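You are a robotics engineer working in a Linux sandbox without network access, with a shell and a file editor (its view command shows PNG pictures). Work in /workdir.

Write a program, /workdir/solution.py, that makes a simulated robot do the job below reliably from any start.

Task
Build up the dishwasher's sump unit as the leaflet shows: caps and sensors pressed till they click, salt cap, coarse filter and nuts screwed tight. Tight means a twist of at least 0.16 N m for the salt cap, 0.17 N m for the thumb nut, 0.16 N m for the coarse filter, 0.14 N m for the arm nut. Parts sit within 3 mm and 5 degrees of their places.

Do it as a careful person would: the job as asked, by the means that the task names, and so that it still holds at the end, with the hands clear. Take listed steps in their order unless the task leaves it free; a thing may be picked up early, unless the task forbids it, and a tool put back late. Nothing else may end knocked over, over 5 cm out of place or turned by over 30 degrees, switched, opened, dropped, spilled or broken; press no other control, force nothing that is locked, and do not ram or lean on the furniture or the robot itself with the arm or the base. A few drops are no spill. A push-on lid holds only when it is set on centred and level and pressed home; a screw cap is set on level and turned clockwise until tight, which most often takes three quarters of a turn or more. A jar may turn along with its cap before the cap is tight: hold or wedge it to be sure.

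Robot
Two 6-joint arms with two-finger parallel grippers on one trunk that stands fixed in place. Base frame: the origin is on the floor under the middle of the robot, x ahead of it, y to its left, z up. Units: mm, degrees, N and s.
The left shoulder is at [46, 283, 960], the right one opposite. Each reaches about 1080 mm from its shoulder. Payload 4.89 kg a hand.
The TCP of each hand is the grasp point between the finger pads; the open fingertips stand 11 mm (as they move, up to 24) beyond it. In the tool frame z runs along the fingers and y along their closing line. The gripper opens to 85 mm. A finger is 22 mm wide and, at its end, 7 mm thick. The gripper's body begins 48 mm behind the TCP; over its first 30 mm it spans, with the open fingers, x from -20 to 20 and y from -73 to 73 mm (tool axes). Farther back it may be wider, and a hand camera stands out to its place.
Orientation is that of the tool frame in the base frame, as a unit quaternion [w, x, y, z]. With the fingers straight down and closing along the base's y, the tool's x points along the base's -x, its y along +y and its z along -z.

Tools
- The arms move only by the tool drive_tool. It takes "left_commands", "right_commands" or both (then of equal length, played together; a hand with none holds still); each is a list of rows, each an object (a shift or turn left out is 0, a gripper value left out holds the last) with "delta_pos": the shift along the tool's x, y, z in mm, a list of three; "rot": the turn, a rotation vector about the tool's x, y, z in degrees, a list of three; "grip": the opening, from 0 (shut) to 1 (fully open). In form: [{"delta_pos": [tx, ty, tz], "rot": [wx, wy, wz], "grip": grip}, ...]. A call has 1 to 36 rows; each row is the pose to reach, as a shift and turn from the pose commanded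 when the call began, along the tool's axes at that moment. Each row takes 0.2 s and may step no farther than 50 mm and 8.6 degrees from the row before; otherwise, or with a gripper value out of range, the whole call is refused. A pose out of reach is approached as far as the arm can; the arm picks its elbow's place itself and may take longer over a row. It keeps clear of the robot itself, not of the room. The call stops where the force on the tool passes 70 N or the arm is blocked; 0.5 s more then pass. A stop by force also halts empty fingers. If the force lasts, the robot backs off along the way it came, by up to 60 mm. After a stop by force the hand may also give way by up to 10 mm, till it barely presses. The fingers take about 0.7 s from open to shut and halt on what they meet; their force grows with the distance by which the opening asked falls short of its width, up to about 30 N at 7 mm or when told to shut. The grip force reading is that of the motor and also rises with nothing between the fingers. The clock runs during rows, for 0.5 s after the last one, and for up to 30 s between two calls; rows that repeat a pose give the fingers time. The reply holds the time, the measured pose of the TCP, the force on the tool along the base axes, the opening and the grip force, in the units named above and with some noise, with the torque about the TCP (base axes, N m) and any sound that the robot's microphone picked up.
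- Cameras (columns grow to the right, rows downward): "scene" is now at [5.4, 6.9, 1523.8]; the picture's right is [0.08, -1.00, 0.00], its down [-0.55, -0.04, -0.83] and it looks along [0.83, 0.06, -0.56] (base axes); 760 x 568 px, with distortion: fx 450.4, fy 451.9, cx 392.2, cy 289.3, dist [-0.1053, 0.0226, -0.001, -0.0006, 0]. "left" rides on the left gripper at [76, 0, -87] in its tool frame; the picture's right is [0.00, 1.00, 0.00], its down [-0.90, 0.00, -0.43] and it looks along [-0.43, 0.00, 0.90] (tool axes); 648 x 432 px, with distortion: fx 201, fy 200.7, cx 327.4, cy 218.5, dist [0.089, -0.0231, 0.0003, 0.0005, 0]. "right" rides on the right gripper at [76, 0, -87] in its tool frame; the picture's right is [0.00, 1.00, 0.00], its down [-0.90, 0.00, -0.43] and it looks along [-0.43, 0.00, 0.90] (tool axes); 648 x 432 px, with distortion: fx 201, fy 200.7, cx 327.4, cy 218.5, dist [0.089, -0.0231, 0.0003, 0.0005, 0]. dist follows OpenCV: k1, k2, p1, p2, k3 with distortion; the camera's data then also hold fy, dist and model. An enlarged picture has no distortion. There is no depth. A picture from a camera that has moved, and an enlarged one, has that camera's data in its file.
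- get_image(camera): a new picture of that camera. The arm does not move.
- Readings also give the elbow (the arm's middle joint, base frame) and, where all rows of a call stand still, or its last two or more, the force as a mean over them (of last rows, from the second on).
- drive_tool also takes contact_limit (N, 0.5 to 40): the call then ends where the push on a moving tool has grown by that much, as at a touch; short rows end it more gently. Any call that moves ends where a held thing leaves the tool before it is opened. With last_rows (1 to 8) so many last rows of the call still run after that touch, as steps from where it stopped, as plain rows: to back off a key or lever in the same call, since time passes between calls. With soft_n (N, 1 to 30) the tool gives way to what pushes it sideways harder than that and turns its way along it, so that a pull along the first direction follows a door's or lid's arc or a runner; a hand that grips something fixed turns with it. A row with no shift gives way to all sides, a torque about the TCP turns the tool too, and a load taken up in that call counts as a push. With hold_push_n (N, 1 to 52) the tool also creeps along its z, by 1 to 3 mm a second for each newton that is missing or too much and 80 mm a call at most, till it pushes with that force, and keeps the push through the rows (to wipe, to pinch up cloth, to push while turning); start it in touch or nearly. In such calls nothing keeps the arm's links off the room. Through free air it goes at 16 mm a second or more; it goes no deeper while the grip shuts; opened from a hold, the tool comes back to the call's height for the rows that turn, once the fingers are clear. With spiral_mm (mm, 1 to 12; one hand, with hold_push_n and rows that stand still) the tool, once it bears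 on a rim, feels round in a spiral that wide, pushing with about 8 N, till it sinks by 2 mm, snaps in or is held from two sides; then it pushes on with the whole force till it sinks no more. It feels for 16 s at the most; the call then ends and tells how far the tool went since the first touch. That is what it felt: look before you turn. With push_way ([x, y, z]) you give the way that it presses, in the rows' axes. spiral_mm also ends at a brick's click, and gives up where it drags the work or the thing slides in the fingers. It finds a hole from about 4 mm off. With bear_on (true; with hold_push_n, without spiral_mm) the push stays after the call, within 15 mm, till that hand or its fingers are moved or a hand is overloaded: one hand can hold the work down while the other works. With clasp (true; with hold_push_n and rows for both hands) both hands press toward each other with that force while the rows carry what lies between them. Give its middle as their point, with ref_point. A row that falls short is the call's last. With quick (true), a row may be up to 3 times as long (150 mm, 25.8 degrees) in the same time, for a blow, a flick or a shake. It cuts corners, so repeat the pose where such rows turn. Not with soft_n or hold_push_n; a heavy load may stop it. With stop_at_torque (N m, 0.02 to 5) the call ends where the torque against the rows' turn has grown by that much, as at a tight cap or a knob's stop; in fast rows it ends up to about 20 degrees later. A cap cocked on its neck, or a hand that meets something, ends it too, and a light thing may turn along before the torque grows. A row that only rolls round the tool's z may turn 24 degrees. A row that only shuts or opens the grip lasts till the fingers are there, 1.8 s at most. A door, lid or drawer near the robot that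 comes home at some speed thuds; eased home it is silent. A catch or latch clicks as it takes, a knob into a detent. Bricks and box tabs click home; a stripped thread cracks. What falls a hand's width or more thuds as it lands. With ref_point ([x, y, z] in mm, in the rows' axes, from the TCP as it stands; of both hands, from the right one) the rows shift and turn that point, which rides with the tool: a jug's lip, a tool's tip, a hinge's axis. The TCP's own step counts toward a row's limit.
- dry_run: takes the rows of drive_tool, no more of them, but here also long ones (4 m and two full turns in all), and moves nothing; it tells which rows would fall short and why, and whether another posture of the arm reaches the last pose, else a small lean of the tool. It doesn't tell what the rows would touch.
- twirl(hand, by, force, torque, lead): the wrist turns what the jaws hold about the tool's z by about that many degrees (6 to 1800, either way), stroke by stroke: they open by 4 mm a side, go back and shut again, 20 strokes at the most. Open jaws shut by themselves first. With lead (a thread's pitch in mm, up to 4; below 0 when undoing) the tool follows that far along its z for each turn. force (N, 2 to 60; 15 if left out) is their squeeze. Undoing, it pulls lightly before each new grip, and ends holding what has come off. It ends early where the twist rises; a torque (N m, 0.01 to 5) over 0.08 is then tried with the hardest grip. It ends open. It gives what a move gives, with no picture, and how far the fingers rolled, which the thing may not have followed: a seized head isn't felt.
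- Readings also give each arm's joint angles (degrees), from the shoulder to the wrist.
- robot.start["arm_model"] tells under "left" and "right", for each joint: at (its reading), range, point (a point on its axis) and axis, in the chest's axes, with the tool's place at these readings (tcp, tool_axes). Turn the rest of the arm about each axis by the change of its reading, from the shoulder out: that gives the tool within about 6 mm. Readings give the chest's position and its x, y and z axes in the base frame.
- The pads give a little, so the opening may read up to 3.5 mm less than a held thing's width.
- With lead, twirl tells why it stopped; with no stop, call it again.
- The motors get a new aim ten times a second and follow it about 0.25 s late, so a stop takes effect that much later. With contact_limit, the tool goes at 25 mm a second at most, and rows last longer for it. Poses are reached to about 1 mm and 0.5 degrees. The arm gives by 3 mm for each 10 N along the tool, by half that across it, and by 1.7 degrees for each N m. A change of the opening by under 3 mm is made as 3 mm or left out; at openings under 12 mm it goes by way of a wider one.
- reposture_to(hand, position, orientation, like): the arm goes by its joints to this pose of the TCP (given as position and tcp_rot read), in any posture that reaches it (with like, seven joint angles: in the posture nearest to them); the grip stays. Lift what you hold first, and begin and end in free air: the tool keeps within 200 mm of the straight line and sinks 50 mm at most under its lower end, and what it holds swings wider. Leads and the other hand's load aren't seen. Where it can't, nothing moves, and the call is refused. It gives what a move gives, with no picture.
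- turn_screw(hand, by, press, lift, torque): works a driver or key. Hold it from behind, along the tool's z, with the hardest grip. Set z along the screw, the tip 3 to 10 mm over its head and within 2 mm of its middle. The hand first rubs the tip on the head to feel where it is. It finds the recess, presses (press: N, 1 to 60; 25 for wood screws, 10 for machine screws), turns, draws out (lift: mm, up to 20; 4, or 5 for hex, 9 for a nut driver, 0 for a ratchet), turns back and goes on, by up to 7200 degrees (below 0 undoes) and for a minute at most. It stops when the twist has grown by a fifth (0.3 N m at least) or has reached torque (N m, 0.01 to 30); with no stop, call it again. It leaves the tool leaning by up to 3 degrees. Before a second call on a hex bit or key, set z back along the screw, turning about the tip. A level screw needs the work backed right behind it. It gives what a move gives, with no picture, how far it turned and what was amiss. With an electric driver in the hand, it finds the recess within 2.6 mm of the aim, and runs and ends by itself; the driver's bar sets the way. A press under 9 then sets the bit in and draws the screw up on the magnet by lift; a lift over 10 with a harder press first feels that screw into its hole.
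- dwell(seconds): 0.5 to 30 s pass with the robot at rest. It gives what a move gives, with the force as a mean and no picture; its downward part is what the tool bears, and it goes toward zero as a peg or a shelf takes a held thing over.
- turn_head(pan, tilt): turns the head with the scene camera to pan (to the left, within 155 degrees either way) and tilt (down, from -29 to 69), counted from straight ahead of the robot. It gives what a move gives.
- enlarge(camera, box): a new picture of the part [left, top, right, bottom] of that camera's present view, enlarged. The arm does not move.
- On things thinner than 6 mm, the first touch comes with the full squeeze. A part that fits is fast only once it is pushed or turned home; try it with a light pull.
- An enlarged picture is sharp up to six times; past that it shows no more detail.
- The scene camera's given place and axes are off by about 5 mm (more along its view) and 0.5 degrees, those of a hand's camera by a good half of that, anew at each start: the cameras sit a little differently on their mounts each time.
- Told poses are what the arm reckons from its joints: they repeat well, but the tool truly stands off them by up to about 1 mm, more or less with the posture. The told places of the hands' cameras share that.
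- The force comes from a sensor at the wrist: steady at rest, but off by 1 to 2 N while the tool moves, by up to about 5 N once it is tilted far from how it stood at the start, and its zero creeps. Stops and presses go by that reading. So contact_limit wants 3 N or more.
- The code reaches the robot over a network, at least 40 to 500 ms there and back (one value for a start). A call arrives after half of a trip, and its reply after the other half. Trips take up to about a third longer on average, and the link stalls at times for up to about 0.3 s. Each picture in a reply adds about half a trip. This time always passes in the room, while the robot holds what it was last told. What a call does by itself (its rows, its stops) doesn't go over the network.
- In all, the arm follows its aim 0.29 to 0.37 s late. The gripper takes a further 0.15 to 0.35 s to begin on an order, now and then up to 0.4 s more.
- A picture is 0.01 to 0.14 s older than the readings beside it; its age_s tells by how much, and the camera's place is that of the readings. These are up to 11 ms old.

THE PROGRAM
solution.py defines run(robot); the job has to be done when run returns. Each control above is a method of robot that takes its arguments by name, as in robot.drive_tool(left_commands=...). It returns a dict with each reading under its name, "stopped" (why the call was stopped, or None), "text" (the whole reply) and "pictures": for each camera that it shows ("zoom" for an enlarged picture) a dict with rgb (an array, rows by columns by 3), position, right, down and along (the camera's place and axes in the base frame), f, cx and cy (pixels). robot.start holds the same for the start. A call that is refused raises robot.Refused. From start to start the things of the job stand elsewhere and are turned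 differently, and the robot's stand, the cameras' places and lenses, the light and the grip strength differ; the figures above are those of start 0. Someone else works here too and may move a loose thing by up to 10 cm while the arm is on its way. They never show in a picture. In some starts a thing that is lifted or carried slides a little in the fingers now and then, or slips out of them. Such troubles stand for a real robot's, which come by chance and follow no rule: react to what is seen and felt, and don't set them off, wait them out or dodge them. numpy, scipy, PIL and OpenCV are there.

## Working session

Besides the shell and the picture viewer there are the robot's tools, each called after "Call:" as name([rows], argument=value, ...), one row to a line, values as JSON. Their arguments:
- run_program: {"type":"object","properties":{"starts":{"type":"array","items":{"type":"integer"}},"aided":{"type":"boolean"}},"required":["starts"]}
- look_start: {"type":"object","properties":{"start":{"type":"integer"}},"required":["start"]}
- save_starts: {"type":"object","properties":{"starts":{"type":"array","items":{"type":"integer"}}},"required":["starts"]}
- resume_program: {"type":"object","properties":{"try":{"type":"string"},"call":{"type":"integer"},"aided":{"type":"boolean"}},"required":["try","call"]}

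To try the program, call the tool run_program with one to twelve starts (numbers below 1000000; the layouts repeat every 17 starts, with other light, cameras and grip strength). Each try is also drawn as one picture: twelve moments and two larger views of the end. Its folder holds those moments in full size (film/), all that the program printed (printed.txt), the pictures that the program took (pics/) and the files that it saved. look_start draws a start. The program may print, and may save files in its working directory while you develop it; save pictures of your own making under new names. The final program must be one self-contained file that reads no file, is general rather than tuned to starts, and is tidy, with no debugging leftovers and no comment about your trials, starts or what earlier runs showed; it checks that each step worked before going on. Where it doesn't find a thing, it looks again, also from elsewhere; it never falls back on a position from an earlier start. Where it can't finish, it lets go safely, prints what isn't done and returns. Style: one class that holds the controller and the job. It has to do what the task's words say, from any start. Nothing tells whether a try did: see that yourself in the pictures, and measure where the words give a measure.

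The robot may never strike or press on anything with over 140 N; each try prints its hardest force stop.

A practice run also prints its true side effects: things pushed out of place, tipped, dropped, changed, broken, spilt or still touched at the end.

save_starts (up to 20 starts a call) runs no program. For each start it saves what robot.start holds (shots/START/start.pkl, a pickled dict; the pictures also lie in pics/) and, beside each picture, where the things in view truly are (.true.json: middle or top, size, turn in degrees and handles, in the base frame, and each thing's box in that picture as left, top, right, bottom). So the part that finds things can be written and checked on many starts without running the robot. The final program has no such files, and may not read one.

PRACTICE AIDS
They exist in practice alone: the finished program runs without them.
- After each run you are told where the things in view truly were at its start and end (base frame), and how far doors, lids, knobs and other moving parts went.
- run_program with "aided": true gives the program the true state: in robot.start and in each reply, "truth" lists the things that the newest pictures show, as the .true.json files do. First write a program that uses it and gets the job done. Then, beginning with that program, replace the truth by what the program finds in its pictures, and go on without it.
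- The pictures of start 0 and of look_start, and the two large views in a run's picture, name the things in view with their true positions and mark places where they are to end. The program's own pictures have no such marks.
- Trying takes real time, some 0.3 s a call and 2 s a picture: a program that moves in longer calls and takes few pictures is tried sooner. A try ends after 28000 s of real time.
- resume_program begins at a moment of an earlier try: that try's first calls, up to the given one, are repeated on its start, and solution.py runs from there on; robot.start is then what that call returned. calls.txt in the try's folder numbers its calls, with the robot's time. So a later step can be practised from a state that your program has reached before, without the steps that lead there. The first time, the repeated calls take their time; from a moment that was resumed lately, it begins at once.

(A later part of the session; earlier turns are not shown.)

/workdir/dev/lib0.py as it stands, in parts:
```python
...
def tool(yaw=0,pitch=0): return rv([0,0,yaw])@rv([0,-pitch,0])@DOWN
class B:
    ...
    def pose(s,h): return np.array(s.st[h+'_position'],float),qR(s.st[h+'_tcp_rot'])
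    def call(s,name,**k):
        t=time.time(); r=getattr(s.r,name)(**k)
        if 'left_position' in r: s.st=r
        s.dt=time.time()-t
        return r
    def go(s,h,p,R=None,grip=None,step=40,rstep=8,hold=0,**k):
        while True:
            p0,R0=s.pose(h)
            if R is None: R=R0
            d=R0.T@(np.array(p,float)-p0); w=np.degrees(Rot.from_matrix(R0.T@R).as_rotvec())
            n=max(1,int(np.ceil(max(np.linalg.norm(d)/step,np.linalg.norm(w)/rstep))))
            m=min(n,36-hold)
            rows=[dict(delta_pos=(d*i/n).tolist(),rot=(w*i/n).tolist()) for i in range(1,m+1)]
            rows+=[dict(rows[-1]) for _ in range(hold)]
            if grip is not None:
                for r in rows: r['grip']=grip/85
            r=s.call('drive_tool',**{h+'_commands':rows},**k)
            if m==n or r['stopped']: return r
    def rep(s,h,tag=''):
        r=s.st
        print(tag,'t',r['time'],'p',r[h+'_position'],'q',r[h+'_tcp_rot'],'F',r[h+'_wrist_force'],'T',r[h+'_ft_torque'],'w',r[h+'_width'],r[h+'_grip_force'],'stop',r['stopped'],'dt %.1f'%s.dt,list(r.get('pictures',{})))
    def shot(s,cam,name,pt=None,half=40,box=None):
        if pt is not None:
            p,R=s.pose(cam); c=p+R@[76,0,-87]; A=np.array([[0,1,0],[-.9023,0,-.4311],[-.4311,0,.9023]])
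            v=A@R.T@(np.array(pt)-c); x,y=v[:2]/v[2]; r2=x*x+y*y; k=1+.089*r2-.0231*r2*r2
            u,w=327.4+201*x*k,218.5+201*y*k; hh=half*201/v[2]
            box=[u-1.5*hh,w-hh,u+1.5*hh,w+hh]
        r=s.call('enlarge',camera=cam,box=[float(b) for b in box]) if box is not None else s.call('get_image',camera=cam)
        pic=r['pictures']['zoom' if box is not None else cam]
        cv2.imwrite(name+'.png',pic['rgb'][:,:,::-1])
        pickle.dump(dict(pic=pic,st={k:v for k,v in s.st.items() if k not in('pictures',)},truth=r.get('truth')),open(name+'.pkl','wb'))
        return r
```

Call:
run_program(starts=[0])

```text
start 0: the program ran to its end; ended at 53 s after 27 calls; force stops 0; side effects: none; picture: runs/004_start0/film.png
truly, at the start (base frame, mm): check valve middle [950.0, -180.0, 760.0], turned -40.0 degrees; float middle [782.0, 187.0, 757.0], turned -90.0 degrees; diverter disc middle [751.0, 320.0, 755.0], turned 35.0 degrees; diverter cover middle [929.0, 253.0, 789.0], turned -90.0 degrees; fine filter middle [785.0, -223.0, 777.0], turned -10.0 degrees; steel screen middle [762.0, -367.0, 754.0], turned 17.0 degrees; bearing ring middle [684.0, 399.0, 749.0], turned -21.0 degrees; spray arm middle [725.0, 0.0, 756.0], turned -90.0 degrees; valve cap middle [725.0, -185.0, 757.0], turned -90.0 degrees; soil sensor middle [885.0, 185.0, 765.0], turned -90.0 degrees; heat probe middle [822.0, 175.0, 757.0], turned 30.0 degrees; float dome middle [720.0, 200.0, 764.0], turned -90.0 degrees; salt cap middle [932.0, -369.0, 758.0], turned -48.0 degrees; thumb nut middle [824.0, 420.0, 750.0], turned -169.0 degrees; thumb nut middle [819.0, 371.0, 755.0], turned -173.0 degrees; coarse filter middle [964.0, -281.0, 778.0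], turned 127.0 degrees
truly, at the end (base frame, mm): check valve middle [950.0, -180.0, 760.0], turned -40.0 degrees; float middle [782.0, 187.0, 757.0], turned -90.0 degrees; diverter disc middle [751.0, 320.0, 755.0], turned 35.0 degrees; diverter cover middle [929.0, 253.0, 789.0], turned -90.0 degrees; fine filter middle [785.0, -223.0, 777.0], turned -10.0 degrees; steel screen middle [762.0, -367.0, 754.0], turned 17.0 degrees; bearing ring middle [684.0, 399.0, 749.0], turned -21.0 degrees; spray arm middle [725.0, 0.0, 756.0], turned -90.0 degrees; valve cap middle [725.0, -185.0, 757.0], turned -90.0 degrees; soil sensor middle [885.0, 185.0, 765.0], turned -90.0 degrees; heat probe middle [822.0, 175.0, 757.0], turned 30.0 degrees; float dome middle [720.0, 200.0, 764.0], turned -90.0 degrees; salt cap middle [932.0, -369.0, 758.0], turned -48.0 degrees; thumb nut middle [824.0, 420.0, 750.0], turned -169.0 degrees; thumb nut middle [819.0, 371.0, 755.0], turned -173.0 degrees; coarse filter middle [964.0, -281.0, 778.0], turned 128.0 degrees
mmanded pose now lies on the row's line, as far along as the tool got dt 8.9 []
dw t 25.3 p [700.4, 280.1, 767.1] q [0.0, -0.002, 1.0, 0.001] F [0.0, -0.4, 0.6] T [0.05, -0.02, 0.02] w 60.5 0.0 stop None dt 8.8 []
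40 t 27.1 p [699.5, 280.0, 789.9] q [-0.004, -0.002, 1.0, 0.001] F [0.2, -0.6, -0.4] T [0.09, 0.01, -0.01] w 40.5 0.1 stop None dt 4.4 []
40 t 30.3 p [700.4, 279.9, 770.7] q [-0.003, 0.001, 1.0, 0.001] F [0.5, 0.0, 1.5] T [0.0, 0.01, 0.02] w 40.5 0.1 stop stopped in row 12 (left hand): the force on the tool changed by as much as was asked; the commanded pose now lies on the row's line, as far along as the tool got dt 5.4 []
dw t 31.6 p [700.4, 279.9, 770.7] q [-0.003, 0.001, 1.0, 0.001] F [0.1, -0.2, 1.0] T [0.04, 0.0, 0.02] w 40.5 0.2 stop None dt 6.2 []
24 t 33.4 p [699.7, 279.6, 789.9] q [0.002, 0.001, 1.0, 0.001] F [0.2, -0.6, -0.3] T [0.07, 0.02, 0.0] w 24.5 0.0 stop None dt 3.2 []
24 t 36.5 p [699.8, 279.7, 772.1] q [0.002, 0.001, 1.0, 0.001] F [0.1, -0.2, 1.0] T [0.01, -0.01, 0.05] w 24.5 0.0 stop stopped in row 12 (left hand): the force on the tool changed by as much as was asked; the commanded pose now lies on the row's line, as far along as the tool got dt 4.4 []
dw t 37.8 p [699.8, 279.6, 772.1] q [0.002, 0.001, 1.0, 0.001] F [-0.1, -0.3, 0.6] T [0.03, -0.03, 0.03] w 24.5 0.1 stop None dt 6.5 []
10 t 39.6 p [700.5, 280.8, 789.8] q [-0.001, 0.001, 1.0, -0.004] F [0.0, -0.2, -0.8] T [0.01, 0.0, 0.0] w 10.5 0.1 stop None dt 4.7 []
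10 t 42.8 p [700.2, 280.5, 772.3] q [-0.001, -0.002, 1.0, -0.001] F [0.0, -0.6, 1.1] T [0.09, -0.06, 0.01] w 10.5 0.2 stop stopped in row 11 (left hand): the force on the tool changed by as much as was asked; the commanded pose now lies on the row's line, as far along as the tool got dt 7.2 []
dw t 44.1 p [700.2, 280.5, 772.3] q [-0.001, -0.002, 1.0, -0.001] F [-0.1, -0.8, 0.9] T [0.12, -0.04, 0.01] w 10.5 0.1 stop None dt 10.6 []
0 t 45.9 p [699.5, 280.4, 790.0] q [0.0, 0.003, 1.0, -0.001] F [-0.1, -0.8, -0.6] T [0.09, -0.01, 0.01] w 0.0 21.5 stop None dt 6.3 []
0 t 49.1 p [700.7, 280.0, 772.0] q [0.0, -0.002, 1.0, -0.001] F [-0.2, -0.1, 1.2] T [0.03, -0.03, 0.01] w 0.0 20.5 stop stopped in row 12 (left hand): the force on the tool changed by as much as was asked; the commanded pose now lies on the row's line, as far along as the tool got dt 9.9 []
dw t 50.5 p [700.6, 280.0, 772.0] q [0.0, -0.002, 1.0, -0.001] F [0.1, -0.5, 0.8] T [0.06, 0.0, 0.01] w 0.0 21.2 stop None dt 9.4 []
/workdir/runs/004_start0 2 True
```

```bash
cd /workdir; d=$(ls -d runs/*|tail -1); cat $d/printed.txt; ls $d/pics
```

```text
 t 2.3 p [700.2, 150.0, 950.0] q [-0.001, 0.001, 1.0, 0.001] F [-0.3, -0.3, 0.2] T [0.03, -0.03, 0.02] w 85.2 0.1 stop None dt 2.1 []
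time: 2.3
left_position: [700.2, 150.0, 950.0]
left_tcp_rot: [-0.001, 0.001, 1.0, 0.001]
left_wrist_force: [-0.3, -0.3, 0.2]
left_ft_torque: [0.03, -0.03, 0.02]
left_width: 85.2
left_grip_force: 0.1
left_joint angles: [11.8, 30.2, 0.0, 79.9, 110.0, 90.0, 11.7]
left_elbow: [268.0, 369.0, 1327.0]
right_position: [515.1, -221.0, 1055.3]
right_tcp_rot: [0.0, 0.0, 1.0, 0.0]
right_wrist_force: [0.0, -0.2, -0.6]
right_ft_torque: [0.03, -0.01, 0.0]
right_width: 85.2
right_grip_force: 0.2
right_joint angles: [8.0, -0.5, 0.0, 103.4, 102.9, 90.0, 8.0]
right_elbow: [55.1, -414.0, 1385.0]
left joints allow a turn about the tool's z of: [180.0, -160.0]
chest position: [-0.0, -0.1, 960.2]
chest axes: [[1.0, -0.0001, -0.0001], [0.0001, 1.0, 0.0], [0.0001, 0.0, 1.0]]
head pan, tilt: [4.4, 33.8]
 t 3.5 p [700.2, 150.2, 950.0] q [0.0, 0.001, 1.0, 0.0] F [-0.5, -0.3, 0.2] T [0.04, -0.07, 0.02] w 85.2 0.0 stop None dt 1.1 []
 t 5.0 p [700.2, 150.2, 950.0] q [0.0, -0.004, 1.0, 0.0] F [-0.5, -0.1, 0.3] T [0.0, -0.06, 0.02] w 85.2 0.1 stop None dt 1.4 []
time: 5.0
left_position: [700.2, 150.2, 950.0]
left_tcp_rot: [0.0, -0.004, 1.0, 0.0]
left_wrist_force: [-0.5, -0.1, 0.3]
left_mean force: [-0.67, -0.08, 0.15]
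left_ft_torque: [0.0, -0.06, 0.02]
left_width: 85.2
left_grip_force: 0.1
left_joint angles: [11.7, 30.2, 0.0, 80.0, 110.2, 90.0, 12.2]
left_elbow: [268.0, 370.0, 1327.0]
right_position: [515.0, -220.8, 1055.3]
right_tcp_rot: [0.0, 0.0, 1.0, 0.0]
right_wrist_force: [0.1, 0.0, -0.3]
right_mean force: [0.09, -0.05, -0.26]
right_ft_torque: [0.0, 0.01, 0.0]
right_width: 85.2
right_grip_force: 0.0
right_joint angles: [8.0, -0.5, 0.0, 103.4, 102.9, 90.0, 8.0]
right_elbow: [55.1, -414.0, 1385.0]
left joints allow a turn about the tool's z of: [180.0, -160.0]
chest position: [-0.1, 0.0, 960.2]
chest axes: [[1.0, 0.0, 0.0], [0.0, 1.0, 0.0], [0.0, 0.0, 1.0]]
head pan, tilt: [4.4, 33.8]
 t 7.2 p [859.2, 38.3, 900.9] q [-0.001, 0.0, 1.0, 0.001] F [-0.4, 0.1, -0.3] T [-0.03, -0.05, 0.0] w 85.2 0.1 stop None dt 2.9 []
taken 1.5508661270141602
2.92 times; it has an f, cx and cy of its own 1.1275858879089355 {'position': array([782.9,  37.6, 987.5]), 'right': array([ 3.0e-04,  1.0e+00, -1.3e-03]), 'down': array([9.024e-01, 3.000e-04, 4.309e-01]), 'along': array([ 0.4309, -0.0014, -0.9024]), 'f': 587.9, 'cx': 320.1, 'cy': 200.2, 'age_s': 0.018} (436, 648, 3)
left hand would fall short: row 1 (row 1: joint 3 at its end (1 is at the shoulder); short by 125.0 mm and 0.0 degrees; no clear posture reaches the last pose from here) 0.4146687984466553
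 t 10.8 p [741.5, 260.8, 848.3] q [0.002, 0.001, 1.0, -0.003] F [0.0, -0.6, 0.0] T [0.1, -0.02, 0.02] w 85.2 0.0 stop None dt 2.1 []
85 t 12.7 p [699.7, 280.4, 790.1] q [0.001, 0.001, 1.0, 0.003] F [0.2, -0.4, 0.3] T [0.09, 0.02, 0.01] w 85.2 0.1 stop None dt 2.6 []
85 t 17.3 p [699.6, 280.0, 759.0] q [0.001, 0.001, 1.0, -0.001] F [0.4, -0.6, 1.1] T [0.11, 0.01, 0.01] w 85.2 0.2 stop stopped in row 19 (left hand): the force on the tool changed by as much as was asked; the commanded pose now lies on the row's line, as far along as the tool got dt 6.1 []
time: 17.3
left_position: [699.6, 280.0, 759.0]
left_tcp_rot: [0.001, 0.001, 1.0, -0.001]
left_wrist_force: [0.4, -0.6, 1.1]
left_ft_torque: [0.11, 0.01, 0.01]
left_width: 85.2
left_grip_force: 0.2
left_joint angles: [0.5, 39.8, 0.0, 97.0, 136.8, 89.9, 0.4]
left_elbow: [331.8, 411.0, 1287.1]
right_position: [515.0, -221.0, 1055.2]
right_tcp_rot: [0.0, 0.0, 1.0, 0.0]
right_wrist_force: [0.2, 0.1, -0.1]
right_ft_torque: [-0.01, 0.03, -0.01]
right_width: 85.2
right_grip_force: 0.1
right_joint angles: [8.0, -0.5, 0.0, 103.4, 102.9, 90.0, 8.0]
right_elbow: [55.1, -414.0, 1385.0]
left joints allow a turn about the tool's z of: [170.0, -170.0]
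chest position: [-0.1, 0.0, 960.2]
chest axes: [[1.0, 0.0, 0.0], [0.0, 1.0, 0.0], [0.0, 0.0, 1.0]]
head pan, tilt: [4.4, 33.8]
stopped in row 19 (left hand): the force on the tool changed by as much as was asked; the commanded pose now lies on the row's line, as far along as the tool got
dw t 18.6 p [699.6, 280.0, 759.1] q [0.001, 0.001, 1.0, -0.002] F [0.3, -0.5, 1.0] T [0.05, 0.03, 0.04] w 85.2 0.5 stop None dt 8.4 []
60 t 20.4 p [700.4, 280.2, 790.1] q [0.001, 0.001, 1.0, -0.002] F [0.0, -0.8, -0.7] T [0.1, -0.03, 0.0] w 60.5 0.1 stop None dt 6.1 []
60 t 24.0 p [700.4, 280.1, 767.0] q [0.0, -0.002, 1.0, 0.001] F [-0.2, -0.2, 1.3] T [0.02, -0.03, 0.01] w 60.5 0.6 stop stopped in row 14 (left hand): the force on the tool changed by as much as was asked; the commanded pose now lies on the row's line, as far along as the tool got dt 8.9 []
dw t 25.3 p [700.4, 280.1, 767.1] q [0.0, -0.002, 1.0, 0.001] F [0.0, -0.4, 0.6] T [0.05, -0.02, 0.02] w 60.5 0.0 stop None dt 8.8 []
40 t 27.1 p [699.5, 280.0, 789.9] q [-0.004, -0.002, 1.0, 0.001] F [0.2, -0.6, -0.4] T [0.09, 0.01, -0.01] w 40.5 0.1 stop None dt 4.4 []
40 t 30.3 p [700.4, 279.9, 770.7] q [-0.003, 0.001, 1.0, 0.001] F [0.5, 0.0, 1.5] T [0.0, 0.01, 0.02] w 40.5 0.1 stop stopped in row 12 (left hand): the force on the tool changed by as much as was asked; the commanded pose now lies on the row's line, as far along as the tool got dt 5.4 []
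dw t 31.6 p [700.4, 279.9, 770.7] q [-0.003, 0.001, 1.0, 0.001] F [0.1, -0.2, 1.0] T [0.04, 0.0, 0.02] w 40.5 0.2 stop None dt 6.2 []
24 t 33.4 p [699.7, 279.6, 789.9] q [0.002, 0.001, 1.0, 0.001] F [0.2, -0.6, -0.3] T [0.07, 0.02, 0.0] w 24.5 0.0 stop None dt 3.2 []
24 t 36.5 p [699.8, 279.7, 772.1] q [0.002, 0.001, 1.0, 0.001] F [0.1, -0.2, 1.0] T [0.01, -0.01, 0.05] w 24.5 0.0 stop stopped in row 12 (left hand): the force on the tool changed by as much as was asked; the commanded pose now lies on the row's line, as far along as the tool got dt 4.4 []
dw t 37.8 p [699.8, 279.6, 772.1] q [0.002, 0.001, 1.0, 0.001] F [-0.1, -0.3, 0.6] T [0.03, -0.03, 0.03] w 24.5 0.1 stop None dt 6.5 []
10 t 39.6 p [700.5, 280.8, 789.8] q [-0.001, 0.001, 1.0, -0.004] F [0.0, -0.2, -0.8] T [0.01, 0.0, 0.0] w 10.5 0.1 stop None dt 4.7 []
10 t 42.8 p [700.2, 280.5, 772.3] q [-0.001, -0.002, 1.0, -0.001] F [0.0, -0.6, 1.1] T [0.09, -0.06, 0.01] w 10.5 0.2 stop stopped in row 11 (left hand): the force on the tool changed by as much as was asked; the commanded pose now lies on the row's line, as far along as the tool got dt 7.2 []
dw t 44.1 p [700.2, 280.5, 772.3] q [-0.001, -0.002, 1.0, -0.001] F [-0.1, -0.8, 0.9] T [0.12, -0.04, 0.01] w 10.5 0.1 stop None dt 10.6 []
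0 t 45.9 p [699.5, 280.4, 790.0] q [0.0, 0.003, 1.0, -0.001] F [-0.1, -0.8, -0.6] T [0.09, -0.01, 0.01] w 0.0 21.5 stop None dt 6.3 []
0 t 49.1 p [700.7, 280.0, 772.0] q [0.0, -0.002, 1.0, -0.001] F [-0.2, -0.1, 1.2] T [0.03, -0.03, 0.01] w 0.0 20.5 stop stopped in row 12 (left hand): the force on the tool changed by as much as was asked; the commanded pose now lies on the row's line, as far along as the tool got dt 9.9 []
dw t 50.5 p [700.6, 280.0, 772.0] q [0.0, -0.002, 1.0, -0.001] F [0.1, -0.5, 0.8] T [0.06, 0.0, 0.01] w 0.0 21.2 stop None dt 9.4 []
/workdir/runs/004_start0 2 True
000_left.json
000_left.png
000_right.json
000_right.png
000_scene.json
000_scene.png
006_left.json
006_left.png
007_zoom.json
007_zoom.png
```

View /workdir/runs/004_start0/a0.png

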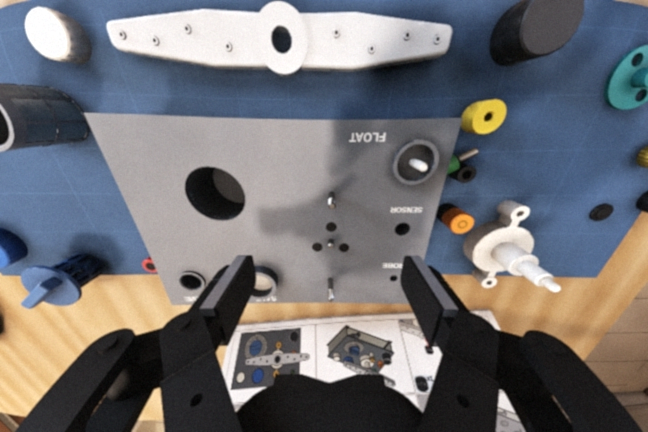

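View /workdir/runs/004_start0/a1.png

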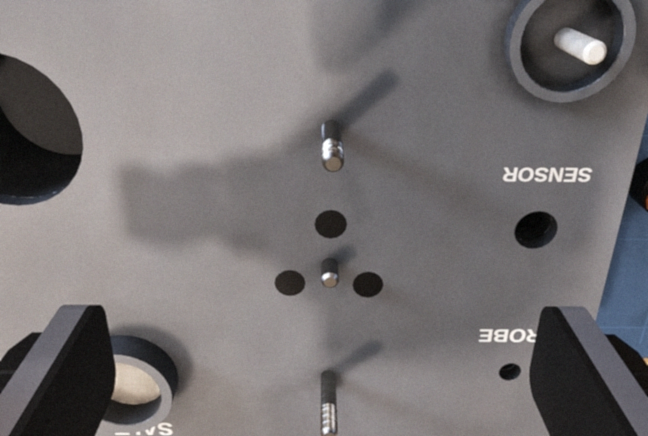

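```bash
cd /workdir; cat >> dev/lib0.py <<'E'
    def go2(s,T,step=45,rstep=8,hold=0):
        D={}
        for h,(p,R) in T.items():
            p0,R0=s.pose(h); D[h]=(R0.T@(np.array(p,float)-p0),np.degrees(Rot.from_matrix(R0.T@R).as_rotvec()))
        n=max(max(1,int(np.ceil(max(np.linalg.norm(d)/step,np.linalg.norm(w)/rstep)))) for d,w in D.values())
        return s.call('drive_tool',**{h+'_commands':[dict(delta_pos=(d*min(i,n)/n).tolist(),rot=(w*min(i,n)/n).tolist()) for i in range(1,n+1+hold)] for h,(d,w) in D.items()})
E
cat dev/lib0.py > solution.py; cat >> solution.py <<'E'
def run(robot):
    t0=time.time()
    b=B(robot); T=robot.start['truth']
    sx,sy,_=[t for t in T if t['name']=='spray arm'][0]['centre']
    b.go2({'left':([sx+80,sy+270,1000],tool()),'right':([sx+80,sy-270,1000],tool())},hold=1); b.rep('left')
    for h,sg in (('left',1),('right',-1)):
        b.shot(h,f's_{h}')
        b.shot(h,f'z_{h}0',[sx+10,sy+sg*290,750],115)
        b.shot(h,f'z_{h}1',[sx+190,sy+sg*290,750],115)
    k=0
    for dx,yaw in ((30,0),(150,0)):
        b.go2({'left':([sx+dx,sy+300,890],tool(yaw)),'right':([sx+dx,sy-280,890],tool(yaw))},hold=1); b.rep('left')
        for t in T:
            c=np.array(t['centre']); h='left' if c[1]>sy-50 else 'right'
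            if (c[0]<sx+90)==(dx==30) or t['tilt']>5:
                b.shot(h,f"p{k:02d}_{t['name'].replace(' ','')}",c,max(t['size'])*0.5+12); k+=1
    b.go2({'left':([sx+60,sy+300,950],tool(yaw)),'right':([sx+60,sy-280,950],tool(yaw))},hold=1)
    for h,sg in (('left',1),('right',-1)):
        for i,(dx,dy,z,yaw,pit) in enumerate(((130,40,930,0,0),(130,70,920,-70*sg,0),(100,0,930,60*sg,0),(90,30,910,0,25))):
            b.go(h,[sx+dx,sy+sg*dy,z],tool(yaw,pit),hold=1); b.rep(h)
            b.shot(h,f'bw_{h}{i}')
            b.shot(h,f'ba_{h}{i}',[sx+145,sy+75,810],85)
            b.shot(h,f'bb_{h}{i}',[sx+145,sy-65,810],85)
        b.go(h,[sx+30,sy+sg*330,950],tool())
    for d in ([0,0,0],[0,0,0],[0,0,0],[.5,0,0],[.5,0,0],[.5,0,0],[0,0,5],[0,0,5],[0,0,-5],[0,0,-5],[0,0,0]):
        b.call('drive_tool',left_commands=[dict(delta_pos=d)]*2); b.rep('left',d)
    print('real',time.time()-t0, time.ctime(t0), time.ctime())
E
```

```text
(no output)
```

Call:
run_program(starts=[0,9,11,12,16,10], aided=true)

```text
start 0: the program crashed; ended at 10 s after 14 calls; force stops 0; side effects: none; picture: runs/005_start0/film.png
truly, at the start (base frame, mm): check valve middle [950.0, -180.0, 760.0], turned -40.0 degrees; float middle [782.0, 187.0, 757.0], turned -90.0 degrees; diverter disc middle [751.0, 320.0, 755.0], turned 35.0 degrees; diverter cover middle [929.0, 253.0, 789.0], turned -90.0 degrees; fine filter middle [785.0, -223.0, 777.0], turned -10.0 degrees; steel screen middle [762.0, -367.0, 754.0], turned 17.0 degrees; bearing ring middle [684.0, 399.0, 749.0], turned -21.0 degrees; spray arm middle [725.0, 0.0, 756.0], turned -90.0 degrees; valve cap middle [725.0, -185.0, 757.0], turned -90.0 degrees; soil sensor middle [885.0, 185.0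, 765.0], turned -90.0 degrees; heat probe middle [822.0, 175.0, 757.0], turned 30.0 degrees; float dome middle [720.0, 200.0, 764.0], turned -90.0 degrees; salt cap middle [932.0, -369.0, 758.0], turned -48.0 degrees; thumb nut middle [824.0, 420.0, 750.0], turned -169.0 degrees; thumb nut middle [819.0, 371.0, 755.0], turned -173.0 degrees; coarse filter middle [964.0, -281.0, 778.0], turned 127.0 degrees
truly, at the end (base frame, mm): check valve middle [950.0, -180.0, 760.0], turned -40.0 degrees; float middle [782.0, 187.0, 757.0], turned -90.0 degrees; diverter disc middle [751.0, 320.0, 755.0], turned 35.0 degrees; diverter cover middle [929.0, 253.0, 789.0], turned -90.0 degrees; fine filter middle [785.0, -223.0, 777.0], turned -10.0 degrees; steel screen middle [762.0, -367.0, 754.0], turned 17.0 degrees; bearing ring middle [684.0, 399.0, 749.0], turned -21.0 degrees; spray arm middle [725.0, 0.0, 756.0], turned -90.0 degrees; valve cap middle [725.0, -185.0, 757.0], turned -90.0 degrees; soil sensor middle [885.0, 185.0, 765.0], turned -90.0 degrees; heat probe middle [822.0, 175.0, 757.0], turned 30.0 degrees; float dome middle [720.0, 200.0, 764.0], turned -90.0 degrees; salt cap middle [932.0, -369.0, 758.0], turned -48.0 degrees; thumb nut middle [824.0, 420.0, 750.0], turned -169.0 degrees; thumb nut middle [819.0, 371.0, 755.0], turned -173.0 degrees; coarse filter middle [964.0, -281.0, 778.0], turned 127.0 degrees
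 t 2.7 p [805.9, 270.2, 999.6] q [0.0, 0.001, 1.0, 0.0] F [-0.6, -0.5, 0.1] T [0.06, -0.1, 0.02] w 85.2 0.1 stop None dt 2.5 []
 t 7.3 p [753.9, 299.6, 890.2] q [0.0, 0.001, 1.0, 0.0] F [0.0, 0.0, 0.4] T [0.0, 0.02, 0.02] w 85.2 0.1 stop None dt 2.2 []
Traceback (most recent call last):
  File "solution.py", line 63, in run
    b.shot(h,f"p{k:02d}_{t['name'].replace(' ','')}",c,max(t['size'])*0.5+12); k+=1
    ~~~~~~^^^^^^^^^^^^^^^^^^^^^^^^^^^^^^^^^^^^^^^^^^^^^^^^^^^^^^^^^^^^^^^^^^^
  File "solution.py", line 37, in shot
    r=s.call('enlarge',camera=cam,box=[float(b) for b in box]) if box is not None else s.call('get_image',camera=cam)
      ~~~~~~^^^^^^^^^^^^^^^^^^^^^^^^^^^^^^^^^^^^^^^^^^^^^^^^^^
  File "solution.py", line 11, in call
    t=time.time(); r=getattr(s.r,name)(**k)
                     ~~~~~~~~~~~~~~~~~^^^^^
Refused: -177.80570900810565 is not a number from 0 to 648

start 9: the program crashed; ended at 5 s after 10 calls; force stops 0; side effects: none; picture: runs/005_start9/film.png
truly, at the start (base frame, mm): check valve middle [830.0, -35.0, 760.0], turned -90.0 degrees; float middle [915.0, 337.0, 757.0], turned 38.0 degrees; diverter disc middle [908.0, 456.0, 755.0], turned -128.0 degrees; diverter cover middle [795.0, 425.0, 789.0], turned -90.0 degrees; fine filter middle [914.0, -54.0, 777.0], turned 57.0 degrees; steel screen middle [680.0, -203.0, 754.0], turned 37.0 degrees; bearing ring middle [767.0, 512.0, 752.0], turned -41.0 degrees; spray arm middle [675.0, 150.0, 756.0], turned -90.0 degrees; valve cap middle [675.0, -35.0, 757.0], turned -90.0 degrees; soil sensor middle [835.0, 335.0, 765.0], turned -90.0 degrees; heat probe middle [785.0, 335.0, 768.0], turned -90.0 degrees; float dome middle [699.0, 353.0, 764.0],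 turned 99.0 degrees; salt cap middle [825.0, -171.0, 758.0], turned -22.0 degrees; thumb nut middle [717.0, 500.0, 755.0], turned 117.0 degrees; thumb nut middle [725.0, 570.0, 749.0], turned -92.0 degrees; coarse filter middle [903.0, -315.0, 765.0], turned -16.0 degrees
truly, at the end (base frame, mm): check valve middle [830.0, -35.0, 760.0], turned -90.0 degrees; float middle [915.0, 337.0, 757.0], turned 38.0 degrees; diverter disc middle [908.0, 456.0, 755.0], turned -128.0 degrees; diverter cover middle [795.0, 425.0, 789.0], turned -90.0 degrees; fine filter middle [914.0, -54.0, 777.0], turned 57.0 degrees; steel screen middle [680.0, -203.0, 754.0], turned 37.0 degrees; bearing ring middle [767.0, 512.0, 752.0], turned -41.0 degrees; spray arm middle [675.0, 150.0, 756.0], turned -90.0 degrees; valve cap middle [675.0, -35.0, 757.0], turned -90.0 degrees; soil sensor middle [835.0, 335.0, 765.0], turned -90.0 degrees; heat probe middle [785.0, 335.0, 768.0], turned -90.0 degrees; float dome middle [699.0, 353.0, 764.0], turned 99.0 degrees; salt cap middle [825.0, -171.0, 758.0], turned -22.0 degrees; thumb nut middle [717.0, 500.0, 755.0], turned 117.0 degrees; thumb nut middle [725.0, 570.0, 749.0], turned -92.0 degrees; coarse filter middle [903.0, -315.0, 765.0], turned -16.0 degrees
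 t 2.0 p [754.9, 420.4, 999.6] q [-0.001, 0.0, 1.0, 0.0] F [0.2, -0.7, -0.1] T [0.07, 0.04, 0.01] w 85.2 0.1 stop None dt 1.7 []
 t 4.5 p [704.9, 449.5, 890.4] q [0.0, 0.0, 1.0, 0.0] F [0.1, -0.2, 0.0] T [0.01, 0.03, 0.02] w 85.2 0.0 stop None dt 1.4 []
Traceback (most recent call last):
  File "solution.py", line 63, in run
    b.shot(h,f"p{k:02d}_{t['name'].replace(' ','')}",c,max(t['size'])*0.5+12); k+=1
    ~~~~~~^^^^^^^^^^^^^^^^^^^^^^^^^^^^^^^^^^^^^^^^^^^^^^^^^^^^^^^^^^^^^^^^^^^
  File "solution.py", line 37, in shot
    r=s.call('enlarge',camera=cam,box=[float(b) for b in box]) if box is not None else s.call('get_image',camera=cam)
      ~~~~~~^^^^^^^^^^^^^^^^^^^^^^^^^^^^^^^^^^^^^^^^^^^^^^^^^^
  File "solution.py", line 11, in call
    t=time.time(); r=getattr(s.r,name)(**k)
                     ~~~~~~~~~~~~~~~~~^^^^^
Refused: -178.82180888440118 is not a number from 0 to 648

start 11: the program crashed; ended at 8 s after 13 calls; force stops 0; side effects: none; picture: runs/005_start11/film.png
truly, at the start (base frame, mm): check valve middle [840.0, -168.0, 760.0], turned -126.0 degrees; float middle [686.0, 234.0, 757.0], turned -134.0 degrees; diverter disc middle [666.0, 305.0, 755.0], turned 102.0 degrees; diverter cover middle [795.0, 325.0, 789.0], turned -90.0 degrees; fine filter middle [750.0, -150.0, 777.0], turned -90.0 degrees; steel screen middle [662.0, -264.0, 754.0], turned -14.0 degrees; bearing ring middle [896.0, 432.0, 752.0], turned -116.0 degrees; spray arm middle [675.0, 50.0, 756.0], turned -90.0 degrees; valve cap middle [688.0, -137.0, 757.0], turned 22.0 degrees; soil sensor middle [835.0, 235.0, 765.0], turned -90.0 degrees; heat probe middle [785.0, 235.0, 768.0], turned -90.0 degrees; float dome middle [917.0, 287.0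, 764.0], turned -124.0 degrees; salt cap middle [805.0, -281.0, 758.0], turned 111.0 degrees; thumb nut middle [813.0, 399.0, 755.0], turned 142.0 degrees; thumb nut middle [809.0, 453.0, 755.0], turned -115.0 degrees; coarse filter middle [910.0, -284.0, 778.0], turned -143.0 degrees
truly, at the end (base frame, mm): check valve middle [840.0, -168.0, 760.0], turned -126.0 degrees; float middle [686.0, 234.0, 757.0], turned -134.0 degrees; diverter disc middle [666.0, 305.0, 755.0], turned 102.0 degrees; diverter cover middle [795.0, 325.0, 789.0], turned -90.0 degrees; fine filter middle [750.0, -150.0, 777.0], turned -90.0 degrees; steel screen middle [662.0, -264.0, 754.0], turned -14.0 degrees; bearing ring middle [896.0, 432.0, 752.0], turned -116.0 degrees; spray arm middle [675.0, 50.0, 756.0], turned -90.0 degrees; valve cap middle [688.0, -137.0, 757.0], turned 22.0 degrees; soil sensor middle [835.0, 235.0, 765.0], turned -90.0 degrees; heat probe middle [785.0, 235.0, 768.0], turned -90.0 degrees; float dome middle [917.0, 287.0, 764.0], turned -124.0 degrees; salt cap middle [805.0, -281.0, 758.0], turned 111.0 degrees; thumb nut middle [813.0, 399.0, 755.0], turned 142.0 degrees; thumb nut middle [809.0, 453.0, 755.0], turned -115.0 degrees; coarse filter middle [910.0, -284.0, 778.0], turned -143.0 degrees
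 t 2.2 p [754.5, 319.4, 999.9] q [-0.001, 0.0, 1.0, 0.0] F [0.8, 0.1, 1.3] T [0.0, 0.12, -0.01] w 85.3 0.0 stop None dt 2.1 []
 t 5.9 p [705.4, 351.0, 890.3] q [0.0, 0.0, 1.0, 0.0] F [0.8, -0.6, 0.5] T [0.09, 0.11, 0.01] w 85.3 0.0 stop None dt 1.6 []
Traceback (most recent call last):
  File "solution.py", line 63, in run
    b.shot(h,f"p{k:02d}_{t['name'].replace(' ','')}",c,max(t['size'])*0.5+12); k+=1
    ~~~~~~^^^^^^^^^^^^^^^^^^^^^^^^^^^^^^^^^^^^^^^^^^^^^^^^^^^^^^^^^^^^^^^^^^^
  File "solution.py", line 37, in shot
    r=s.call('enlarge',camera=cam,box=[float(b) for b in box]) if box is not None else s.call('get_image',camera=cam)
      ~~~~~~^^^^^^^^^^^^^^^^^^^^^^^^^^^^^^^^^^^^^^^^^^^^^^^^^^
  File "solution.py", line 11, in call
    t=time.time(); r=getattr(s.r,name)(**k)
                     ~~~~~~~~~~~~~~~~~^^^^^
Refused: -181.0182047917208 is not a number from 0 to 648

start 12: the program crashed; ended at 6 s after 13 calls; force stops 0; side effects: none; picture: runs/005_start12/film.png
truly, at the start (base frame, mm): check valve middle [952.0, -102.0, 760.0], turned -21.0 degrees; float middle [782.0, 287.0, 757.0], turned -90.0 degrees; diverter disc middle [728.0, 385.0, 755.0], turned -90.0 degrees; diverter cover middle [845.0, 375.0, 789.0], turned -90.0 degrees; fine filter middle [800.0, -100.0, 777.0], turned -90.0 degrees; steel screen middle [751.0, -249.0, 754.0], turned -152.0 degrees; bearing ring middle [919.0, 453.0, 752.0], turned 143.0 degrees; spray arm middle [725.0, 100.0, 756.0], turned -90.0 degrees; valve cap middle [736.0, -96.0, 757.0], turned -110.0 degrees; soil sensor middle [885.0, 285.0, 765.0], turned -90.0 degrees; heat probe middle [835.0, 285.0, 768.0], turned -90.0 degrees; float dome middle [720.0, 300.0, 764.0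], turned -90.0 degrees; salt cap middle [969.0, -162.0, 758.0], turned 22.0 degrees; thumb nut middle [940.0, 523.0, 752.0], turned 180.0 degrees; thumb nut middle [783.0, 482.0, 755.0], turned 103.0 degrees; coarse filter middle [926.0, -275.0, 778.0], turned 63.0 degrees
truly, at the end (base frame, mm): check valve middle [952.0, -102.0, 760.0], turned -21.0 degrees; float middle [782.0, 287.0, 757.0], turned -90.0 degrees; diverter disc middle [728.0, 385.0, 755.0], turned -90.0 degrees; diverter cover middle [845.0, 375.0, 789.0], turned -90.0 degrees; fine filter middle [800.0, -100.0, 777.0], turned -90.0 degrees; steel screen middle [751.0, -249.0, 754.0], turned -152.0 degrees; bearing ring middle [919.0, 453.0, 752.0], turned 143.0 degrees; spray arm middle [725.0, 100.0, 756.0], turned -90.0 degrees; valve cap middle [736.0, -96.0, 757.0], turned -110.0 degrees; soil sensor middle [885.0, 285.0, 765.0], turned -90.0 degrees; heat probe middle [835.0, 285.0, 768.0], turned -90.0 degrees; float dome middle [720.0, 300.0, 764.0], turned -90.0 degrees; salt cap middle [969.0, -162.0, 758.0], turned 22.0 degrees; thumb nut middle [940.0, 523.0, 752.0], turned 180.0 degrees; thumb nut middle [783.0, 482.0, 755.0], turned 103.0 degrees; coarse filter middle [926.0, -275.0, 778.0], turned 63.0 degrees
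 t 2.3 p [805.1, 369.9, 999.6] q [-0.001, 0.0, 1.0, 0.0] F [-0.1, 0.1, -0.1] T [-0.02, -0.01, 0.0] w 85.2 0.0 stop None dt 2.0 []
 t 5.2 p [754.7, 399.8, 890.1] q [0.0, 0.0, 1.0, 0.0] F [0.3, -0.1, 0.2] T [0.01, 0.04, 0.0] w 85.2 0.1 stop None dt 1.3 []
Traceback (most recent call last):
  File "solution.py", line 63, in run
    b.shot(h,f"p{k:02d}_{t['name'].replace(' ','')}",c,max(t['size'])*0.5+12); k+=1
    ~~~~~~^^^^^^^^^^^^^^^^^^^^^^^^^^^^^^^^^^^^^^^^^^^^^^^^^^^^^^^^^^^^^^^^^^^
  File "solution.py", line 37, in shot
    r=s.call('enlarge',camera=cam,box=[float(b) for b in box]) if box is not None else s.call('get_image',camera=cam)
      ~~~~~~^^^^^^^^^^^^^^^^^^^^^^^^^^^^^^^^^^^^^^^^^^^^^^^^^^
  File "solution.py", line 11, in call
    t=time.time(); r=getattr(s.r,name)(**k)
                     ~~~~~~~~~~~~~~~~~^^^^^
Refused: -179.54594876487943 is not a number from 0 to 648

start 16: the program crashed; ended at 10 s after 13 calls; force stops 0; side effects: none; picture: runs/005_start16/film.png
truly, at the start (base frame, mm): check valve middle [992.0, -38.0, 760.0], turned 120.0 degrees; float middle [832.0, 337.0, 757.0], turned -90.0 degrees; diverter disc middle [836.0, 411.0, 755.0], turned -161.0 degrees; diverter cover middle [950.0, 439.0, 789.0], turned -114.0 degrees; fine filter middle [850.0, -50.0, 777.0], turned -90.0 degrees; steel screen middle [820.0, -218.0, 754.0], turned -9.0 degrees; bearing ring middle [934.0, 537.0, 752.0], turned 82.0 degrees; spray arm middle [775.0, 150.0, 756.0], turned -90.0 degrees; valve cap middle [775.0, -35.0, 757.0], turned -90.0 degrees; soil sensor middle [935.0, 335.0, 765.0], turned -90.0 degrees; heat probe middle [885.0, 335.0, 768.0], turned -90.0 degrees; float dome middle [754.0, 361.0, 764.0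], turned 139.0 degrees; salt cap middle [953.0, -237.0, 758.0], turned -55.0 degrees; thumb nut middle [801.0, 575.0, 752.0], turned 4.0 degrees; thumb nut middle [825.0, 510.0, 755.0], turned -90.0 degrees; coarse filter middle [962.0, -136.0, 778.0], turned -172.0 degrees
truly, at the end (base frame, mm): check valve middle [992.0, -38.0, 760.0], turned 120.0 degrees; float middle [832.0, 337.0, 757.0], turned -90.0 degrees; diverter disc middle [836.0, 411.0, 755.0], turned -161.0 degrees; diverter cover middle [950.0, 439.0, 789.0], turned -114.0 degrees; fine filter middle [850.0, -50.0, 777.0], turned -90.0 degrees; steel screen middle [820.0, -218.0, 754.0], turned -9.0 degrees; bearing ring middle [934.0, 537.0, 752.0], turned 82.0 degrees; spray arm middle [775.0, 150.0, 756.0], turned -90.0 degrees; valve cap middle [775.0, -35.0, 757.0], turned -90.0 degrees; soil sensor middle [935.0, 335.0, 765.0], turned -90.0 degrees; heat probe middle [885.0, 335.0, 768.0], turned -90.0 degrees; float dome middle [754.0, 361.0, 764.0], turned 139.0 degrees; salt cap middle [953.0, -237.0, 758.0], turned -55.0 degrees; thumb nut middle [801.0, 575.0, 752.0], turned 4.0 degrees; thumb nut middle [825.0, 510.0, 755.0], turned -90.0 degrees; coarse filter middle [962.0, -136.0, 778.0], turned -172.0 degrees
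 t 2.7 p [854.6, 420.5, 999.7] q [-0.001, 0.0, 1.0, 0.0] F [0.0, -0.2, 0.2] T [0.0, 0.0, 0.03] w 85.2 0.0 stop None dt 2.4 []
 t 7.8 p [805.6, 449.9, 890.9] q [0.0, 0.0, 1.0, 0.0] F [0.3, 0.2, 0.3] T [-0.03, 0.05, 0.01] w 85.2 0.0 stop None dt 1.6 []
Traceback (most recent call last):
  File "solution.py", line 63, in run
    b.shot(h,f"p{k:02d}_{t['name'].replace(' ','')}",c,max(t['size'])*0.5+12); k+=1
    ~~~~~~^^^^^^^^^^^^^^^^^^^^^^^^^^^^^^^^^^^^^^^^^^^^^^^^^^^^^^^^^^^^^^^^^^^
  File "solution.py", line 37, in shot
    r=s.call('enlarge',camera=cam,box=[float(b) for b in box]) if box is not None else s.call('get_image',camera=cam)
      ~~~~~~^^^^^^^^^^^^^^^^^^^^^^^^^^^^^^^^^^^^^^^^^^^^^^^^^^
  File "solution.py", line 11, in call
    t=time.time(); r=getattr(s.r,name)(**k)
                     ~~~~~~~~~~~~~~~~~^^^^^
Refused: -178.87517771355022 is not a number from 0 to 648

start 10: the program crashed; ended at 9 s after 13 calls; force stops 0; side effects: none; picture: runs/005_start10/film.png
truly, at the start (base frame, mm): check valve middle [894.0, -118.0, 760.0], turned -149.0 degrees; float middle [732.0, 287.0, 757.0], turned -90.0 degrees; diverter disc middle [914.0, 443.0, 755.0], turned -57.0 degrees; diverter cover middle [795.0, 375.0, 789.0], turned -90.0 degrees; fine filter middle [750.0, -100.0, 777.0], turned -90.0 degrees; steel screen middle [661.0, -254.0, 754.0], turned -128.0 degrees; bearing ring middle [761.0, 514.0, 751.0], turned 110.0 degrees; spray arm middle [675.0, 100.0, 756.0], turned -90.0 degrees; valve cap middle [675.0, -85.0, 757.0], turned -90.0 degrees; soil sensor middle [835.0, 285.0, 765.0], turned -90.0 degrees; heat probe middle [765.0, 282.0, 757.0], turned -19.0 degrees; float dome middle [638.0, 320.0, 763.0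], turned 130.0 degrees; salt cap middle [858.0, -317.0, 756.0], turned -140.0 degrees; thumb nut middle [673.0, 448.0, 755.0], turned -128.0 degrees; thumb nut middle [882.0, 517.0, 751.0], turned -174.0 degrees; coarse filter middle [825.0, -170.0, 778.0], turned -90.0 degrees
truly, at the end (base frame, mm): check valve middle [894.0, -118.0, 760.0], turned -149.0 degrees; float middle [732.0, 287.0, 757.0], turned -90.0 degrees; diverter disc middle [914.0, 443.0, 755.0], turned -57.0 degrees; diverter cover middle [795.0, 375.0, 789.0], turned -90.0 degrees; fine filter middle [750.0, -100.0, 777.0], turned -90.0 degrees; steel screen middle [661.0, -254.0, 754.0], turned -128.0 degrees; bearing ring middle [761.0, 514.0, 751.0], turned 110.0 degrees; spray arm middle [675.0, 100.0, 756.0], turned -90.0 degrees; valve cap middle [675.0, -85.0, 757.0], turned -90.0 degrees; soil sensor middle [835.0, 285.0, 765.0], turned -90.0 degrees; heat probe middle [765.0, 282.0, 757.0], turned -19.0 degrees; float dome middle [638.0, 320.0, 763.0], turned 130.0 degrees; salt cap middle [858.0, -317.0, 756.0], turned -140.0 degrees; thumb nut middle [673.0, 448.0, 755.0], turned -128.0 degrees; thumb nut middle [882.0, 517.0, 751.0], turned -174.0 degrees; coarse filter middle [825.0, -170.0, 778.0], turned -90.0 degrees
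 t 2.2 p [754.9, 369.5, 1000.1] q [-0.003, -0.001, 1.0, 0.0] F [0.0, -0.2, 0.0] T [0.02, 0.02, 0.02] w 85.0 0.0 stop None dt 1.9 []
 t 6.5 p [706.2, 400.4, 890.2] q [0.003, -0.001, 1.0, 0.001] F [0.3, 0.2, 0.3] T [-0.03, 0.05, 0.0] w 85.0 0.0 stop None dt 1.3 []
Traceback (most recent call last):
  File "solution.py", line 63, in run
    b.shot(h,f"p{k:02d}_{t['name'].replace(' ','')}",c,max(t['size'])*0.5+12); k+=1
    ~~~~~~^^^^^^^^^^^^^^^^^^^^^^^^^^^^^^^^^^^^^^^^^^^^^^^^^^^^^^^^^^^^^^^^^^^
  File "solution.py", line 37, in shot
    r=s.call('enlarge',camera=cam,box=[float(b) for b in box]) if box is not None else s.call('get_image',camera=cam)
      ~~~~~~^^^^^^^^^^^^^^^^^^^^^^^^^^^^^^^^^^^^^^^^^^^^^^^^^^
  File "solution.py", line 11, in call
    t=time.time(); r=getattr(s.r,name)(**k)
                     ~~~~~~~~~~~~~~~~~^^^^^
Refused: -184.7095505763453 is not a number from 0 to 648
```

```bash
cd /workdir; tail -qn1 runs/*/printed.txt | grep real; d=$(ls -d runs/*|tail -1); cat $d/printed.txt
```

```text
 t 2.0 p [754.9, 420.4, 999.6] q [-0.001, 0.0, 1.0, 0.0] F [0.2, -0.7, -0.1] T [0.07, 0.04, 0.01] w 85.2 0.1 stop None dt 1.7 []
 t 4.5 p [704.9, 449.5, 890.4] q [0.0, 0.0, 1.0, 0.0] F [0.1, -0.2, 0.0] T [0.01, 0.03, 0.02] w 85.2 0.0 stop None dt 1.4 []
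Traceback (most recent call last):
  File "solution.py", line 63, in run
    b.shot(h,f"p{k:02d}_{t['name'].replace(' ','')}",c,max(t['size'])*0.5+12); k+=1
    ~~~~~~^^^^^^^^^^^^^^^^^^^^^^^^^^^^^^^^^^^^^^^^^^^^^^^^^^^^^^^^^^^^^^^^^^^
  File "solution.py", line 37, in shot
    r=s.call('enlarge',camera=cam,box=[float(b) for b in box]) if box is not None else s.call('get_image',camera=cam)
      ~~~~~~^^^^^^^^^^^^^^^^^^^^^^^^^^^^^^^^^^^^^^^^^^^^^^^^^^
  File "solution.py", line 11, in call
    t=time.time(); r=getattr(s.r,name)(**k)
                     ~~~~~~~~~~~~~~~~~^^^^^
Refused: -178.82180888440118 is not a number from 0 to 648
```

```bash
cd /workdir; rm -rf runs/005*; python3 - <<'E'
import re
for f in ('dev/lib0.py','solution.py'):
    s=open(f).read()
    s=s.replace("            box=[u-1.5*hh,w-hh,u+1.5*hh,w+hh]\n","            hh=min(max(hh,36),215); u=np.clip(u,1.5*hh+.1,648-1.5*hh-.1); w=np.clip(w,hh+.1,432-hh-.1)\n            box=[u-1.5*hh,w-hh,u+1.5*hh,w+hh]\n")
    s=s.replace("list(r.get('pictures',{})))","file=open('log.txt','a'))")
    open(f,'w').write(s)
E
```

```text
(no output)
```

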